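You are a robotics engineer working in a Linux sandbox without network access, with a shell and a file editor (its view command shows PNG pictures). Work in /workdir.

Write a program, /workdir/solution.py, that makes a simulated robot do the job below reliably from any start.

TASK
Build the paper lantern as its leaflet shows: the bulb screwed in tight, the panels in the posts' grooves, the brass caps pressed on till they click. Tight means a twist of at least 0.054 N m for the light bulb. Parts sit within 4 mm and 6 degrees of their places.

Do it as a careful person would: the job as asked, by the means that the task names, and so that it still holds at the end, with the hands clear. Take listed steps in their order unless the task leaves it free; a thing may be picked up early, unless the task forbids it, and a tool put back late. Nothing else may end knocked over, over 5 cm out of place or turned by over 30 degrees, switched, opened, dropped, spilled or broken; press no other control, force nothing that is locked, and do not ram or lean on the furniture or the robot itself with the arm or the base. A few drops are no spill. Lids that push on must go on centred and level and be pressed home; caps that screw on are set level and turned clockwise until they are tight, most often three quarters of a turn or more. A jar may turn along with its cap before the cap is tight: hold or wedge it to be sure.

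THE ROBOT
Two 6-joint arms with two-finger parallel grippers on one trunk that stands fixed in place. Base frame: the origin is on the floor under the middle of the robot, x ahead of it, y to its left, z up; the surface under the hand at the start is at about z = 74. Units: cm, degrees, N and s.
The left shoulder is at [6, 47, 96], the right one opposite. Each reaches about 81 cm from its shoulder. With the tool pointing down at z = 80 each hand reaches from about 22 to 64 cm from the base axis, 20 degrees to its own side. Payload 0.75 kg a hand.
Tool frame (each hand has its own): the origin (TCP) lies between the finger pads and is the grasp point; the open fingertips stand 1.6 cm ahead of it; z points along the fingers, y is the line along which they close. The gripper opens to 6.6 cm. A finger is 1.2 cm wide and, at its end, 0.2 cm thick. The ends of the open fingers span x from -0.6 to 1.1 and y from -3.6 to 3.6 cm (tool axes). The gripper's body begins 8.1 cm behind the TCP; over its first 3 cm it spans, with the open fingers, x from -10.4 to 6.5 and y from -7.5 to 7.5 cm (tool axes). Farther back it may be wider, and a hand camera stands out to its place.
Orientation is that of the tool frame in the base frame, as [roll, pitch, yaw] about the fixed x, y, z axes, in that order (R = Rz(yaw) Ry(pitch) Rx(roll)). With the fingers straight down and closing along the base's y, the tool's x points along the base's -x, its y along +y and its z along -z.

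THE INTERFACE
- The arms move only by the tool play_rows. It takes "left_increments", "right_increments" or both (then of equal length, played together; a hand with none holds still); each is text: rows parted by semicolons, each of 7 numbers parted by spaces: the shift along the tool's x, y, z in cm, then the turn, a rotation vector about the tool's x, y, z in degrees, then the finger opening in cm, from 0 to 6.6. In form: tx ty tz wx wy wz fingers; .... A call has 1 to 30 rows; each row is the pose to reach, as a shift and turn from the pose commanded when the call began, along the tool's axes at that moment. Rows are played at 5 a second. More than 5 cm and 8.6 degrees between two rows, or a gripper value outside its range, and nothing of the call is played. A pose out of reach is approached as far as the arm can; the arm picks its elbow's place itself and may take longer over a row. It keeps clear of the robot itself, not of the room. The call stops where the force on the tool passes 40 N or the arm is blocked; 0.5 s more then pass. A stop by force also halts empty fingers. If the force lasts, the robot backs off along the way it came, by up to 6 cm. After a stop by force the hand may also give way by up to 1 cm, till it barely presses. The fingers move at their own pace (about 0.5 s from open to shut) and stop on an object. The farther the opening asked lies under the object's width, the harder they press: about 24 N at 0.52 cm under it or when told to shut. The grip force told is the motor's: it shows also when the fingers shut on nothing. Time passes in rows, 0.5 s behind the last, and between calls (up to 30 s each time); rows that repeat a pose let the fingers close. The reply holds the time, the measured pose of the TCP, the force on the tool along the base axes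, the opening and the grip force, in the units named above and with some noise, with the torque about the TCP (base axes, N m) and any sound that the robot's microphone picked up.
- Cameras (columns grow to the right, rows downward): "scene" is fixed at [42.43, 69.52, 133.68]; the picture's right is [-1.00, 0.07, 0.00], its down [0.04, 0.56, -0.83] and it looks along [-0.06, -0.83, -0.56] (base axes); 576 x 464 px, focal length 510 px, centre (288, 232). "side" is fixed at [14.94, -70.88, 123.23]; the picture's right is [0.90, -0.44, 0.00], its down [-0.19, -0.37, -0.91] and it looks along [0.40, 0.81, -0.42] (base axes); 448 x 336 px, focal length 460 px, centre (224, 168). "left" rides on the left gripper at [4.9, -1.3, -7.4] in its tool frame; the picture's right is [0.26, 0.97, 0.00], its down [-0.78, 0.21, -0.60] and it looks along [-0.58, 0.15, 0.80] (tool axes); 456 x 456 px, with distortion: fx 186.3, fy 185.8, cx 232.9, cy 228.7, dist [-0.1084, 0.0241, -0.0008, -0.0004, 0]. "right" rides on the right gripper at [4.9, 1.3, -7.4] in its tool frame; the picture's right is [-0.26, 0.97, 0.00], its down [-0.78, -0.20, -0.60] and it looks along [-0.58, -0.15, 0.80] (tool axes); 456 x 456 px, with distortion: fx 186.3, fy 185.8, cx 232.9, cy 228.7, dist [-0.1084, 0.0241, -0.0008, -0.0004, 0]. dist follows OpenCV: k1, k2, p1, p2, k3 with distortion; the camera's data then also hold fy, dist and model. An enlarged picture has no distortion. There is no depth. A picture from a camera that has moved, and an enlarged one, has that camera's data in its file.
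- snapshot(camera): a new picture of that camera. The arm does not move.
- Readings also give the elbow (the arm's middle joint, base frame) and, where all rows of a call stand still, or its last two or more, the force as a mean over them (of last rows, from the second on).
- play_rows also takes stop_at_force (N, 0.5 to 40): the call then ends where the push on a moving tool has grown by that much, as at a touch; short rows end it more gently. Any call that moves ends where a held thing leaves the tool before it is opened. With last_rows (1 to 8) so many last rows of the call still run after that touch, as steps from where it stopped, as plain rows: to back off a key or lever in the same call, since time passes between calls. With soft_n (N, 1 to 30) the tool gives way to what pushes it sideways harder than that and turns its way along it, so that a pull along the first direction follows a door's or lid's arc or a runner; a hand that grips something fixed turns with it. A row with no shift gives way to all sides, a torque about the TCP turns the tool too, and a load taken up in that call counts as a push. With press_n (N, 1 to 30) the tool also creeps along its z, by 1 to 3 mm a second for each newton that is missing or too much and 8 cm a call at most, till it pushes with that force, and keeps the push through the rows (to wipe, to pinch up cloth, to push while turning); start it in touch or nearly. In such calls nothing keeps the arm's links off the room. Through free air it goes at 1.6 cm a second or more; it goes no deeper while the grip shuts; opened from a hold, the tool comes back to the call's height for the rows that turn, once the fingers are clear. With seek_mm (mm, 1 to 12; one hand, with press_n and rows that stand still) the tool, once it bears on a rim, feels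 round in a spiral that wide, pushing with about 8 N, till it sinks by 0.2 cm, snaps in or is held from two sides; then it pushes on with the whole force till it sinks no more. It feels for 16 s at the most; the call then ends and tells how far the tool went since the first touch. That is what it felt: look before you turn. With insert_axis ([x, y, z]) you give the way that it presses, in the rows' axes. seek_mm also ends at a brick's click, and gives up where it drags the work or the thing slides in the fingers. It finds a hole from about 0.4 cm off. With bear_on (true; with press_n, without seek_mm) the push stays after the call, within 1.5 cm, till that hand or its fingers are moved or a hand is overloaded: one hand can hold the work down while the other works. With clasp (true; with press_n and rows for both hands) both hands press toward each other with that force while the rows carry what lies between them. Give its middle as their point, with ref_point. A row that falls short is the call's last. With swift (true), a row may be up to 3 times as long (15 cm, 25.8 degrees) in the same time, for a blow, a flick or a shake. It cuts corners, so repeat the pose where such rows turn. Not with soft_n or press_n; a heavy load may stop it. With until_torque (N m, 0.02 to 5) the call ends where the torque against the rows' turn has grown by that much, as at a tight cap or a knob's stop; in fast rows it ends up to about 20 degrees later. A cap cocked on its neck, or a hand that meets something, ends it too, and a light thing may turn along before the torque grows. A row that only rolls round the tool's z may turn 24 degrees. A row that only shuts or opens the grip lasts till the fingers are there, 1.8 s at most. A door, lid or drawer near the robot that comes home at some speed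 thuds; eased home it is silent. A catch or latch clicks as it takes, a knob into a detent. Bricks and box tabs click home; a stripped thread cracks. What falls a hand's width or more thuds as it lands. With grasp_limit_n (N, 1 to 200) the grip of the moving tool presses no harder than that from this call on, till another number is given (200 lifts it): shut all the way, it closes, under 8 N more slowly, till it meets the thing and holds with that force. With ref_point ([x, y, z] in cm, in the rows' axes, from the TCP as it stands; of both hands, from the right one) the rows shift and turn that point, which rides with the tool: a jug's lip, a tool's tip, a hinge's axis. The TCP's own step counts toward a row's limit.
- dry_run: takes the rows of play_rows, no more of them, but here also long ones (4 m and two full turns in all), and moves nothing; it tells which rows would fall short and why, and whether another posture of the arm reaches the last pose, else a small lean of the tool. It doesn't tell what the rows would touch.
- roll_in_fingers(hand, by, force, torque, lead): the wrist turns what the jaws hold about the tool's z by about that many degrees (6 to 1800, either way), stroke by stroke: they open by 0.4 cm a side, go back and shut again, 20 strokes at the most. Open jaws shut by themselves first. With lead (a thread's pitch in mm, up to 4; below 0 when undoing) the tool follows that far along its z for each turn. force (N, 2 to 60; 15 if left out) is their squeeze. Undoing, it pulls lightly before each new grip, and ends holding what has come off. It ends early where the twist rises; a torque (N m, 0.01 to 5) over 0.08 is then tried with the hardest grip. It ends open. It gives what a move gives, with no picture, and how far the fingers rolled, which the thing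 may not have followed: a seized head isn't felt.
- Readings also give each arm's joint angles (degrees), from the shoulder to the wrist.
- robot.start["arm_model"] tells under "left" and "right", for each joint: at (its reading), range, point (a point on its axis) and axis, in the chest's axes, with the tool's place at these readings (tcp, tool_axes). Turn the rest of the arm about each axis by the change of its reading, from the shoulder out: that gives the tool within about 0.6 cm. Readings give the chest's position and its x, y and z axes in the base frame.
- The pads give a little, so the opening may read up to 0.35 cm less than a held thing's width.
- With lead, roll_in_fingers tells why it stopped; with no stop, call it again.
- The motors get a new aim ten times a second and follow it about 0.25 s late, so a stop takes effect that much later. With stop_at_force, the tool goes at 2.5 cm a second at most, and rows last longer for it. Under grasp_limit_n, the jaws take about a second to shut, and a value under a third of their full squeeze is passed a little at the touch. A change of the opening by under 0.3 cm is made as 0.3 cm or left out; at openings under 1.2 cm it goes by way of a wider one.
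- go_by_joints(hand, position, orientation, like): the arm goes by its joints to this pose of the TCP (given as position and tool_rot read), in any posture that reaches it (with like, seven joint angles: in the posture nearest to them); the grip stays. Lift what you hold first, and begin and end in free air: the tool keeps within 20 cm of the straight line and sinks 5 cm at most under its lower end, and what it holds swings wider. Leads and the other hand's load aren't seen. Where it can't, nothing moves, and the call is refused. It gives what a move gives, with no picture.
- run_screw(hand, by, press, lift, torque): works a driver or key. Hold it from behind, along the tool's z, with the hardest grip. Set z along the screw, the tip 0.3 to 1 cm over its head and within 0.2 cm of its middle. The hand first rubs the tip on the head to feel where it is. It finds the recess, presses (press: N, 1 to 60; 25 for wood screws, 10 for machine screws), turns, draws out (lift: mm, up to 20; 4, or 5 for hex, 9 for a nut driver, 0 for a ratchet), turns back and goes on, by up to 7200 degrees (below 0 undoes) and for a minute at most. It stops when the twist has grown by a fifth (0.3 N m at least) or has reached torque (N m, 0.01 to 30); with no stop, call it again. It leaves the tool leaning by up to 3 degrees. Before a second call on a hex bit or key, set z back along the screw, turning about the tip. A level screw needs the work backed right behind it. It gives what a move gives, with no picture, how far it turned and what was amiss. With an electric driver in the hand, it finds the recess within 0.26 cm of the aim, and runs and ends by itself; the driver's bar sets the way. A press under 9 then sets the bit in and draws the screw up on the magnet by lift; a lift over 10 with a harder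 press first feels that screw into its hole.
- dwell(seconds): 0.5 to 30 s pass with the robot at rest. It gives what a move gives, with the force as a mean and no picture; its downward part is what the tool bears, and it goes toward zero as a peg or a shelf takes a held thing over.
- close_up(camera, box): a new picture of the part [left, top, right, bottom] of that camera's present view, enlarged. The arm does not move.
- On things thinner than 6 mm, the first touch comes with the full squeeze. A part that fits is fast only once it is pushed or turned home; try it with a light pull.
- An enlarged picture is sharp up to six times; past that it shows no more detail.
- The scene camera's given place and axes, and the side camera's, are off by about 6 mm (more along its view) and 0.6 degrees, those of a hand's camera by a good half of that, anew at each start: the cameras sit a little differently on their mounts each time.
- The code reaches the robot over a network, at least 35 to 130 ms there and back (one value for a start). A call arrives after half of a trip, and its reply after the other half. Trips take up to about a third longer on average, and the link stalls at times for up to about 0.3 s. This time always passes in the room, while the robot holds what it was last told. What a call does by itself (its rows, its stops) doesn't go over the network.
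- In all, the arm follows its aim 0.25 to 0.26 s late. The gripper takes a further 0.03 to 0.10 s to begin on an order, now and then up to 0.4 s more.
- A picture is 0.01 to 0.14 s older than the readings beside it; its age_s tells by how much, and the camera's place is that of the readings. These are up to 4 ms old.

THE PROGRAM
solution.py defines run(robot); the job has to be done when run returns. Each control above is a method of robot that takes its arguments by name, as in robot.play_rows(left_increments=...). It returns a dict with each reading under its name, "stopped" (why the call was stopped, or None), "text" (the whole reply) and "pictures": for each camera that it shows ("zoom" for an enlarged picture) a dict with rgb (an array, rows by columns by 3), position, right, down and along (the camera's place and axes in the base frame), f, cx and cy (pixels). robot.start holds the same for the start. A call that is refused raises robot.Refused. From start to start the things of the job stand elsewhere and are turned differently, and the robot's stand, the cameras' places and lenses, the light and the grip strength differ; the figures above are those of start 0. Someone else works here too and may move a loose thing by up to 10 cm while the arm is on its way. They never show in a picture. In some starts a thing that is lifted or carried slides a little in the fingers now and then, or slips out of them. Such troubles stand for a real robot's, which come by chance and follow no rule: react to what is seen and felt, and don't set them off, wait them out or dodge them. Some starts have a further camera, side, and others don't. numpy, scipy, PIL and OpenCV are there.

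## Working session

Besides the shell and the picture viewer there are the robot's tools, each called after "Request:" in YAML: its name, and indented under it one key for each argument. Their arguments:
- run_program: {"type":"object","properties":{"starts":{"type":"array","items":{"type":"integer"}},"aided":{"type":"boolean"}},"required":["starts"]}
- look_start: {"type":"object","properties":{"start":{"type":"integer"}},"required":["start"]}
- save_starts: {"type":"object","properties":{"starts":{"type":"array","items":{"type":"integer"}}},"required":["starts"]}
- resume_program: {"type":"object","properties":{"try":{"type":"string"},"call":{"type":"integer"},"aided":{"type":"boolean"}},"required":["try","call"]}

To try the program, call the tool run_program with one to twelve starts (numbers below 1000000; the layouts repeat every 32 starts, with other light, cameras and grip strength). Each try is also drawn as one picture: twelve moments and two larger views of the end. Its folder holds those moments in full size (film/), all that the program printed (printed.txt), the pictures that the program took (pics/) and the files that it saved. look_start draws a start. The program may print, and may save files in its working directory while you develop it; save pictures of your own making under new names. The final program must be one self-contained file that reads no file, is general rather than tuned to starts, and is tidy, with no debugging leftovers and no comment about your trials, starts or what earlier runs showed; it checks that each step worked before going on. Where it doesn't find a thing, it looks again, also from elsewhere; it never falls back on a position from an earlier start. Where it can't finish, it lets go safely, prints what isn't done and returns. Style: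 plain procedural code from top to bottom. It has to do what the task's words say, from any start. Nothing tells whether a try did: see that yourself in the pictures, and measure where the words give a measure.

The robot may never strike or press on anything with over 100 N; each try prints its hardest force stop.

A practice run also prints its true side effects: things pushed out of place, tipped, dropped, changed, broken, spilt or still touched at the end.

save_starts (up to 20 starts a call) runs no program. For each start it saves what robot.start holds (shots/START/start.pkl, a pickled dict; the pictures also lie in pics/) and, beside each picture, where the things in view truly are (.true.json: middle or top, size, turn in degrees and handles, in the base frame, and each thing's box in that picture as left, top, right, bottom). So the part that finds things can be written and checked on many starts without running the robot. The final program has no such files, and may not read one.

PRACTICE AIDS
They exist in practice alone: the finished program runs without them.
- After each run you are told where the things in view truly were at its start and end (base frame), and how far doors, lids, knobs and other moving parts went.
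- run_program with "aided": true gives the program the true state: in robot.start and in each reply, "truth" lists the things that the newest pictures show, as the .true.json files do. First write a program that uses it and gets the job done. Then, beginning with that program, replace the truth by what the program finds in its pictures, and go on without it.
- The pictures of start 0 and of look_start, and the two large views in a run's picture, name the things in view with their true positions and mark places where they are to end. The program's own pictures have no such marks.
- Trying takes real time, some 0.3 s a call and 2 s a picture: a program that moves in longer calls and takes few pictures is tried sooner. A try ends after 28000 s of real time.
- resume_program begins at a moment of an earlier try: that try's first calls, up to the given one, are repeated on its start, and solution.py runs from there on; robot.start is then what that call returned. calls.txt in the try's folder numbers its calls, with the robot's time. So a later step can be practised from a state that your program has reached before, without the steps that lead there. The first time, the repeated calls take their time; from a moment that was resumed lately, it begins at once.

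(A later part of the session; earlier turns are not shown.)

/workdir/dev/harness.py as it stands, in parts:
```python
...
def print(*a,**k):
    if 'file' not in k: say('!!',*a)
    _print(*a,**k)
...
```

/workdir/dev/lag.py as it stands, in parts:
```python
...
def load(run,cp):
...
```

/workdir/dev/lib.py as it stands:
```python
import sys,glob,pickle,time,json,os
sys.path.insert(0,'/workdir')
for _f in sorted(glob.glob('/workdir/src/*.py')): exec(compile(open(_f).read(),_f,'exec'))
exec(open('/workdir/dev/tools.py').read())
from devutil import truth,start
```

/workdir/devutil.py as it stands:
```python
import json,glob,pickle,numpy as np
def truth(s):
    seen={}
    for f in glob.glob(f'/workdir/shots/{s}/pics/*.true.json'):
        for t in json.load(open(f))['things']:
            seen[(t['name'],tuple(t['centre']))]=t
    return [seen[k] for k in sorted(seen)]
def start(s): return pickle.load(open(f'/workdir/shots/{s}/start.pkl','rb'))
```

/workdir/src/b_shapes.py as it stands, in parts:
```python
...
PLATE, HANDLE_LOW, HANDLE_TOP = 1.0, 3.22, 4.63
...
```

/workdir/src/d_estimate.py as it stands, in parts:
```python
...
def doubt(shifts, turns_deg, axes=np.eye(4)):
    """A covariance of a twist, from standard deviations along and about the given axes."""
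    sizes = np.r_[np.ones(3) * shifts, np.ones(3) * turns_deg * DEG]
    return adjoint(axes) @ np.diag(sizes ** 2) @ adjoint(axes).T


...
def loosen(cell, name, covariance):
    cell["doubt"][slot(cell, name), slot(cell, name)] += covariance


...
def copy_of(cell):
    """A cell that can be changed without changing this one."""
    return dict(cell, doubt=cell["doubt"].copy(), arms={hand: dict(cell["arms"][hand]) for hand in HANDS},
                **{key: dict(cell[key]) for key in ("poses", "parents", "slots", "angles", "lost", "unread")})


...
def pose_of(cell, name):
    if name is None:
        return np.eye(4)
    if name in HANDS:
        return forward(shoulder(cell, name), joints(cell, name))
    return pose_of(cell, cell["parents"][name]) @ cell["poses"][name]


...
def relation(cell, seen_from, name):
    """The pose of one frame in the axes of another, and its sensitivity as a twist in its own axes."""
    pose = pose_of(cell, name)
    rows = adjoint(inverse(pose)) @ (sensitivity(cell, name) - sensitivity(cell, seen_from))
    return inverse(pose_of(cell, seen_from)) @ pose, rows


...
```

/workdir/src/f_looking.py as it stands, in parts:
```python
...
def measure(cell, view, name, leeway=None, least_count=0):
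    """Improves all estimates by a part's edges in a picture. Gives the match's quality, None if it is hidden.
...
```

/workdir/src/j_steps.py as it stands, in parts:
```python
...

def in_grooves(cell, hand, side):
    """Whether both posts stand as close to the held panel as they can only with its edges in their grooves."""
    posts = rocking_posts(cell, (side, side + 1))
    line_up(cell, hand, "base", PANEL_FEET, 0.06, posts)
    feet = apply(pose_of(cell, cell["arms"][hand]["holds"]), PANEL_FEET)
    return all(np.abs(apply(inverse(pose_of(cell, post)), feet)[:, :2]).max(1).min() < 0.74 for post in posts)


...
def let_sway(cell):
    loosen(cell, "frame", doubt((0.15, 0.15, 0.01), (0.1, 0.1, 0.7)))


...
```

View /workdir/runs/031_start39/film.png

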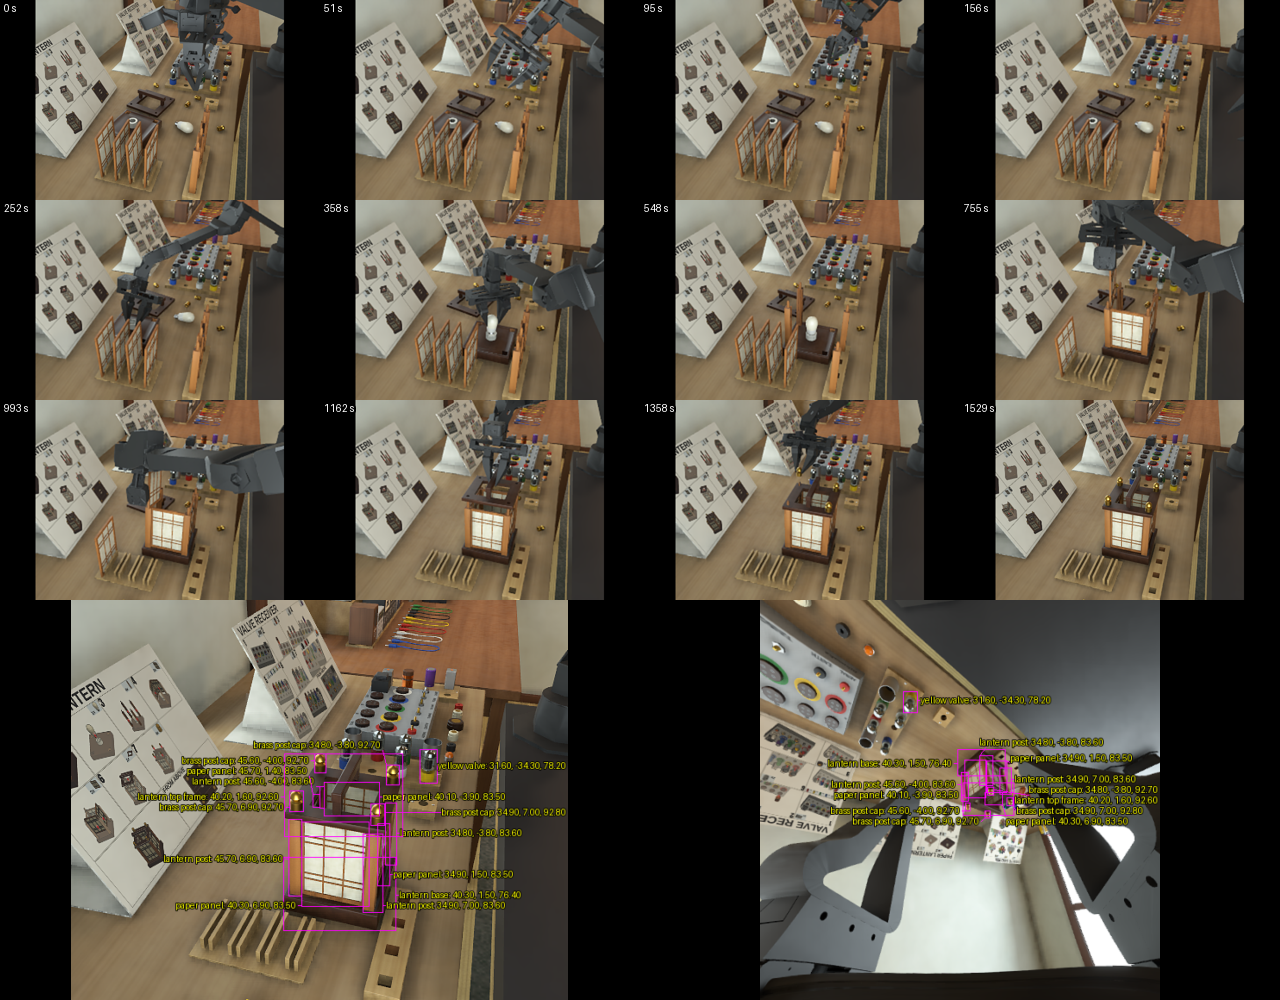

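```bash
cd /workdir && cat > dev/t_capz.py <<'E'
exec(open('/workdir/dev/lib.py').read())
import glob,pickle
for run in sys.argv[1:]:
    for f in sorted(glob.glob(f'/workdir/runs/{run}/views/*.pkl')):
        cell,view=pickle.load(open(f,'rb'))
        caps=[n for n in cell['parents'] if n.startswith('cap') and cell['parents'][n]=='frame']
        if not caps: continue
        n=cell['doubt'].shape[0];D=np.zeros((600,600)) if 0 else None
        out=[]
        for c in caps:
            t=copy_of(cell);was=t['poses'][c][2,3]-PLATE
            t['poses'][c]=t['poses'][c].copy();t['poses'][c][2,3]=PLATE+0.1
            let_sway(t);loosen(t,c,doubt((0.05,0.05,0.2),1))
            qf=measure(t,view,'frame');q=measure(t,view,c)
            if q and qf:
                rows=relation(t,'frame',c)[1];sd=np.sqrt((rows@t['doubt']@rows.T)[2,2])
                out.append('%s%s z%+.1f sd%.1f'%(c[-1],'P' if abs(was)<0.02 else 'u',10*(t['poses'][c][2,3]-PLATE),10*sd))
        if out: print(run[-2:],f[-8:-4],view['camera'].split()[0],'%.0f'%np.linalg.norm((pose_of(cell,view['camera'])-pose_of(cell,'frame'))[:3,3]),' | '.join(out))
E
python3 dev/t_capz.py 031_start39 031_start38 031_start47 2>&1 | cut -c1-140
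```

```text
39 0605 right 21 4u z+1.4 sd0.5
39 0607 right 22 4u z+0.2 sd0.6
39 0636 right 18 4P z+0.8 sd0.2
39 0644 scene 77 4P z+0.9 sd0.4
39 0647 right 21 1u z+1.3 sd0.2 | 4P z+0.7 sd0.2
39 0650 left 22 1u z+1.4 sd0.6
39 0666 left 22 1u z+0.5 sd0.6
39 0705 right 19 1P z+2.0 sd0.4
39 0706 scene 77 1P z+1.3 sd0.4 | 4P z+0.7 sd0.4
39 0711 right 16 1P z+2.1 sd0.3 | 4P z+0.0 sd0.4
39 0714 right 20 1P z+2.0 sd0.4 | 3u z+0.8 sd0.8 | 4P z+0.1 sd0.5
39 0717 right 23 3u z+0.9 sd0.6
39 0760 right 17 1P z+1.7 sd0.8
39 0761 scene 77 1P z+1.8 sd0.4 | 3P z+0.3 sd0.4 | 4P z+1.0 sd0.4
39 0767 right 15 1P z+1.6 sd0.5
39 0770 scene 77 1P z+1.9 sd0.4 | 2u z+2.0 sd0.5 | 4P z+0.9 sd0.4
39 0773 left 22 2u z+1.0 sd0.6
39 0792 left 22 2u z+0.7 sd0.6
38 0458 right 17 1u z+1.5 sd0.8
38 0460 right 21 1u z+1.1 sd0.5
38 0508 left 59 1P z+0.5 sd0.4
38 0511 side 81 1P z-0.1 sd0.3
38 0515 right 19 1P z+0.2 sd0.2 | 3u z+1.3 sd0.3
38 0517 right 21 3u z+1.3 sd0.5
38 0554 side 81 1P z+0.5 sd0.3 | 3P z+0.6 sd0.3
38 0559 side 81 3P z+0.3 sd0.3
38 0562 side 81 1P z+0.3 sd0.3 | 2u z+1.3 sd0.3 | 3P z+0.5 sd0.3
38 0566 left 22 2u z+0.1 sd0.6
38 0606 left 18 1P z+0.4 sd0.3 | 3P z+0.5 sd0.4
38 0607 scene 89 1P z+0.7 sd0.7 | 2P z+0.2 sd0.7 | 3P z-0.4 sd0.7
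38 0610 scene 89 1P z+0.8 sd0.7 | 2P z+0.6 sd0.7 | 3P z-0.6 sd0.7
38 0613 left 20 1P z+0.5 sd0.3 | 2P z+0.0 sd0.5 | 3P z+0.4 sd0.4 | 4u z+1.2 sd0.6
38 0615 left 18 4u z+1.1 sd0.6
47 0443 scene 81 3u z+2.0 sd0.6
47 0448 left 19 3u z+0.5 sd0.6
47 0478 scene 81 3P z+0.3 sd0.5
47 0483 scene 81 3P z+0.5 sd0.5
47 0484 right 17 3P z-0.1 sd0.4
47 0487 right 21 2u z+1.2 sd0.7 | 3P z+0.2 sd0.5
47 0490 left 18 2u z+2.2 sd0.6
47 0515 scene 81 2P z+0.6 sd0.4
47 0521 scene 81 2P z+0.4 sd0.4
47 0524 scene 81 2P z+0.3 sd0.4 | 3P z+0.9 sd0.5 | 4u z+1.7 sd0.6
47 0527 left 22 4u z+0.6 sd0.6
47 0545 scene 81 4P z+0.6 sd0.6
47 0576 side 123 2P z+0.5 sd0.2 | 3P z-0.3 sd0.2 | 4P z-0.3 sd0.3
47 0577 right 65 2P z-0.1 sd0.4
47 0580 side 123 2P z+0.2 sd0.2 | 3P z-0.3 sd0.2 | 4P z-0.2 sd0.2
47 0581 right 65 2P z-0.9 sd0.4
47 0584 left 21 1u z+2.2 sd0.7 | 2P z+0.4 sd0.4 | 3P z+0.5 sd0.3 | 4P z-0.2 sd0.4
47 0587 left 22 1u z+0.7 sd0.6
```

```bash
cd /workdir && ./lg 031_start39 | awk '/^\[386 /{f=1} /^\[542 /{f=0} f' | grep -v "ease_in\|CHECKP" | cut -c1-170 | head -70; for s in 35 38 39 40 42 44 45 46 47; do echo -n "$s: "; ./lg 031_start$s | grep -o "in_grooves [TF]\|fit_next panel\|!! Trouble.*" | sed 's/in_grooves //; s/fit_next panel/|/' | tr '\n' ' ' | cut -c1-250; echo; done
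```

```text
[386 720s]   -> is_seated panel 1 3 True mm [-0.7 -0.1 -0.3] deg [ -0.   -0.7 179.8]
[386 720s] ===== fit_next panel
[386 720s] pick_up left panel 3 lean -40 az -88 at [-1.27  0.   12.91] [50.11 14.74 74.38] yaw 89.7 tilt 1.9
[394 739s]   -> line_up None sd 0.187 mm [504.1 124.  789. ] deg [-10.6   5.7  88.5]
[394 739s]   -> pick_up width 0.41
[397 744s]   -> line_up base sd 0.047 mm [  4.4 -55.5 188.3] deg [ 2.  -2.4 12.5]
[398 747s]   -> hover mm [ 0.3  0.1 -0.3] deg [-0.  -0.1  0.2]
[406 769s]   -> line_up base sd 0.041 mm [  0.1 -55.5 150. ] deg [-0.5 -0.3 -0.3]
[406 769s]   -> in_grooves True [[[10.3, -0.32], [0.5, -0.1]], [[-0.05, 0.44], [-0.14, 10.24]]]
[413 782s]   -> line_up base sd 0.046 mm [  5.2 -55.3 188.7] deg [ 3.2 -4.1 11.5]
[414 786s]   -> hover mm [ 0.9  0.2 -0.2] deg [-0.  -0.2  0.1]
[422 807s]    see 422 scene post 3 q0.86 n148 s0 WIDER [0.   0.   0.01] [ 1.  -0.5 -0.4]
[422 807s]    see 422 scene panel 3 q0.65 n211 s2 WIDER [-0.72 -0.3   0.43] [-1.3  1.3 -0.7]
[424 807s]    see 424 left panel 3 q0.40 n96 s3 REJECTED [ 0.07 -0.05 -0.08] [ 0.2 -0.4  0.1]
[424 807s]   -> line_up base sd 0.092 mm [ -9.7 -57.3 153.6] deg [-1.5  1.5 -1.4]
[424 807s]   -> in_grooves False [[[9.31, -0.56], [-0.48, -0.22]], [[-0.36, 1.47], [-0.07, 11.26]]]
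[428 817s]    see 428 scene panel 3 q0.68 n198 s3 WIDER [-0.34 -0.26  1.  ] [-1.1  0.6 -0.5]
[430 817s]    see 430 left panel 3 q0.31 n92 s8 REJECTED [0.04 0.02 0.13] [-0.4  0.4 -0.1]
[430 817s]   -> line_up base sd 0.084 mm [  3.7 -55.1 149.6] deg [-1.4  1.  -0.3]
[430 817s]   -> in_grooves False [[[10.68, -0.15], [0.89, -0.07]], [[-0.02, 0.43], [0.05, 10.23]]]
[434 823s]   -> line_up base sd 0.036 mm [ 10.6 -56.4 187.5] deg [  0.3   0.3 -10.7]
[438 831s]   -> hover mm [ 2.2  4.4 -5.8] deg [ 1.2 -0.6  0.4]
[448 871s]   -> line_up base sd 0.050 mm [  8.  -60.6 153.5] deg [-3.2 -5.4 -1.2]
[448 871s]   -> in_grooves False [[[11.03, -0.95], [1.28, -0.6]], [[-1.12, -0.17], [-1.02, 9.58]]]
[452 882s]    see 452 scene panel 3 q0.62 n188 s1 WIDER [ 0.86 -0.16 -0.34] [-1.  -4.2 -0.4]
[454 882s]    see 454 left panel 3 q0.28 n89 s5 REJECTED [-0.02  0.01 -0.12] [ 0.3 -0.4  0.1]
[454 882s]   -> line_up base sd 0.080 mm [  5.4 -59.  139.3] deg [-2.1 -1.4  0.3]
[454 882s]   -> in_grooves False [[[11.05, -0.61], [1.25, -0.54]], [[-0.93, -0.14], [-1.03, 9.66]]]
[458 889s]   -> line_up base sd 0.045 mm [  8.6 -57.  192.1] deg [ -0.2   0.7 -11. ]
[462 896s]   -> hover mm [  2.    6.9 -21.4] deg [ 2.5 -1.1  0. ]
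[473 940s]    see 473 scene panel 3 q0.70 n214 s2 WIDER [-0.54  0.17  0.15] [ 1.1  2.6 -0.7]
[475 940s]    see 475 left panel 3 q0.34 n98 s0 REJECTED [ 0.01 -0.    0.04] [-0.1  0.2 -0. ]
[475 940s]   -> line_up base sd 0.077 mm [  2.5 -54.1 152.9] deg [ 0.1 -2.1 -0.6]
[475 940s]   -> in_grooves True [[[10.53, -0.17], [0.73, 0.03]], [[-0.01, 0.53], [0.01, 10.31]]]
[482 953s]   -> line_up base sd 0.058 mm [  7.4 -57.4 200.5] deg [ 2.6 -6.8 10.9]
[486 959s]   -> hover mm [-3.1  3.4  0. ] deg [-0.1  0.2 -0.6]
[492 978s]    see 492 right panel 3 q0.62 n256 s13 WIDER [ 5.56  0.26 -0.81] [  1.  -25.4  -1.8]
[493 978s]    see 493 scene post 3 q0.79 n138 s3 WIDER [ 0.06  0.   -0.01] [ 2.7 -1.9  1.4]
[494 978s]   -> line_up base sd 0.069 mm [ 40.3 -43.6 146.3] deg [  1.1 -21.6  -2.9]
[494 978s]   -> in_grooves False [[[13.98, 0.68], [4.88, 1.28]], [[0.54, -1.97], [1.19, 6.81]]]
[499 1002s]    see 499 right panel 3 q0.70 n276 s8 WIDER [3.33 0.33 1.25] [  1.7 -15.8   0.8]
[500 1002s]    see 500 side panel 3 q0.68 n173 s4 WIDER [-1.22  0.44  0.49] [1.7 4.8 1.3]
[501 1002s]    see 501 scene panel 3 q0.67 n89 s3 WIDER [ 0.67 -0.07  0.03] [-0.3 -3.  -2.1]
[503 1002s]   -> line_up base sd 0.033 mm [ 28.7 -44.6 156.9] deg [  4.3 -13.9   0.3]
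[503 1002s]   -> in_grooves False [[[13.01, 0.99], [3.5, 1.02]], [[1.04, -2.15], [1.24, 7.34]]]
[507 1009s]    see 507 side panel 3 q0.72 n104 s3 WIDER [-1.18 -0.28 -0.23] [-0.8  5.3 -1.1]
[508 1009s]    see 508 right panel 3 q0.80 n280 s60 REJECTED [1.23 0.15 0.29] [ 0.6 -5.2  0.9]
[510 1014s]    see 510 right panel 3 q0.83 n326 s55 REJECTED [1.18 0.17 0.3 ] [ 0.5 -5.1  0.8]
[512 1018s]   -> line_up base sd 0.054 mm [ -5.4 -63.3 194.5] deg [-0.7  1.4  9.9]
[513 1019s]   -> hover mm [ 1.  -0.3 -1.3] deg [-0.1 -0.2 -0. ]
[520 1037s]   -> line_up base sd 0.030 mm [  0.6 -53.7 151.5] deg [-0.2 -1.   0.8]
[520 1037s]   -> in_grooves True [[[10.34, 0.07], [0.54, 0.03]], [[0.06, 0.47], [0.22, 10.27]]]
[524 1047s] !! Trouble: panel 3 does not go into its grooves.
[526 1049s]   -> line_up base sd 0.056 mm [  9.3 -64.5 196.5] deg [ -0.1  -1.2 -10.4]
[528 1051s]   -> hover mm [ 0.4  0.4 -0.2] deg [-0.   0.  -0.1]
[534 1068s]   -> line_up base sd 0.030 mm [ -0.  -53.2 150.9] deg [ 0.1 -0.1 -0.3]
[534 1068s]   -> in_grooves True [[[10.27, -0.07], [0.47, 0.11]], [[0.05, 0.5], [0.41, 10.3]]]
[537 1073s] let_go left panel 3 [45.18  1.42 80.38] yaw 88.8 tilt 0.7 lean -85 az -91
[541 1076s]   -> is_seated panel 3 2 True mm [ 2.3 -0.4  0.7] deg [  -0.2   -0.3 -179.9]
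[541 1076s] ===== fit_next panel
[541 1076s] pick_up left panel 4 lean -50 az -92 at [-0.56  0.   12.87] [54.09 14.79 74.4 ] yaw 89.8 tilt 1.8
[548 1085s]   -> line_up None sd 0.138 mm [539.9 145.2 789.3] deg [ 1.1  1.5 90. ]
[548 1085s]   -> pick_up width 0.41
[553 1101s]   -> line_up base sd 0.029 mm [-64.8  -4.3 197. ] deg [ 0.1  0.6 79.2]
[556 1105s]   -> hover mm [-0.3  0.  -0.6] deg [-0.1  0.1 -0.1]
[564 1127s]   -> line_up base sd 0.024 mm [-53.6   1.1 150.1] deg [ 0.2 -0.  89.8]
[564 1127s]   -> in_grooves True [[[0.44, 0.03], [10.24, -0.1]], [[0.07, 10.38], [0.02, 0.58]]]
[567 1133s] let_go left panel 4 [39.54 -4.22 76.9 ] yaw 179.3 tilt 0.2 lean -50 az -1
[570 1136s]   -> is_seated panel 4 1 True mm [ 0.5  0.  -0.2] deg [ 0.5 -0.   0.2]
[570 1136s] ===== fit_next frame
35: !! Trouble: bulb is not where it was. | F F T !! Trouble: panel 3 is not at its seat. T | F F F F F F F F F F F F !! Trouble: panel 3 does not go into its grooves. F F T | T | T 

38: | T | T | T | T !! Trouble: cap 3 is not where it was. 

39: | T | T | T F F F F T F F T !! Trouble: panel 3 does not go into its grooves. T | T !! Trouble: cap 1 is no longer in the hand. !! Trouble: cap 1 has not clicked. !! Trouble: cap 2 has not clicked. 

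40: | T | T | F F T | T !! Trouble: cap 4 is not where it was. 

42: | F F T !! Trouble: panel 4 is not at its seat. T | F F F F F F F F F F F F !! Trouble: panel 2 does not go into its grooves. F F F F F F F F F F F F !! Trouble: panel 2 does not go into its grooves. F F F F F F F F F F F F !! Trouble: panel 2 does n

44: !! Trouble: the bulb does not get tight. | T | T | !! Trouble: panel 2 is out of reach. !! Trouble: panel 2 is out of reach. !! Trouble: panel 2 is out of reach. !! Trouble: panel 2 is out of reach. !! Trouble: panel 2 is out of reach. !! Trouble: pa

45: | T | T | T | T !! Trouble: cap 3 has not clicked. !! Trouble: cap 4 is out of reach. !! Trouble: cap 4 is out of reach. !! Trouble: cap 4 is out of reach. !! Trouble: cap 4 is out of reach. !! Trouble: cap 4 is out of reach. !! Trouble: cap 4 is out

46: | T | T | T | !! Trouble: panel 3 is out of reach. !! Trouble: panel 3 is out of reach. !! Trouble: panel 3 is out of reach. !! Trouble: panel 3 is out of reach. !! Trouble: panel 3 is out of reach. !! Trouble: panel 3 is out of reach. !! Trouble: pa

47: | T | T | T | T !! Trouble: cap 1 is not where it was. 
```

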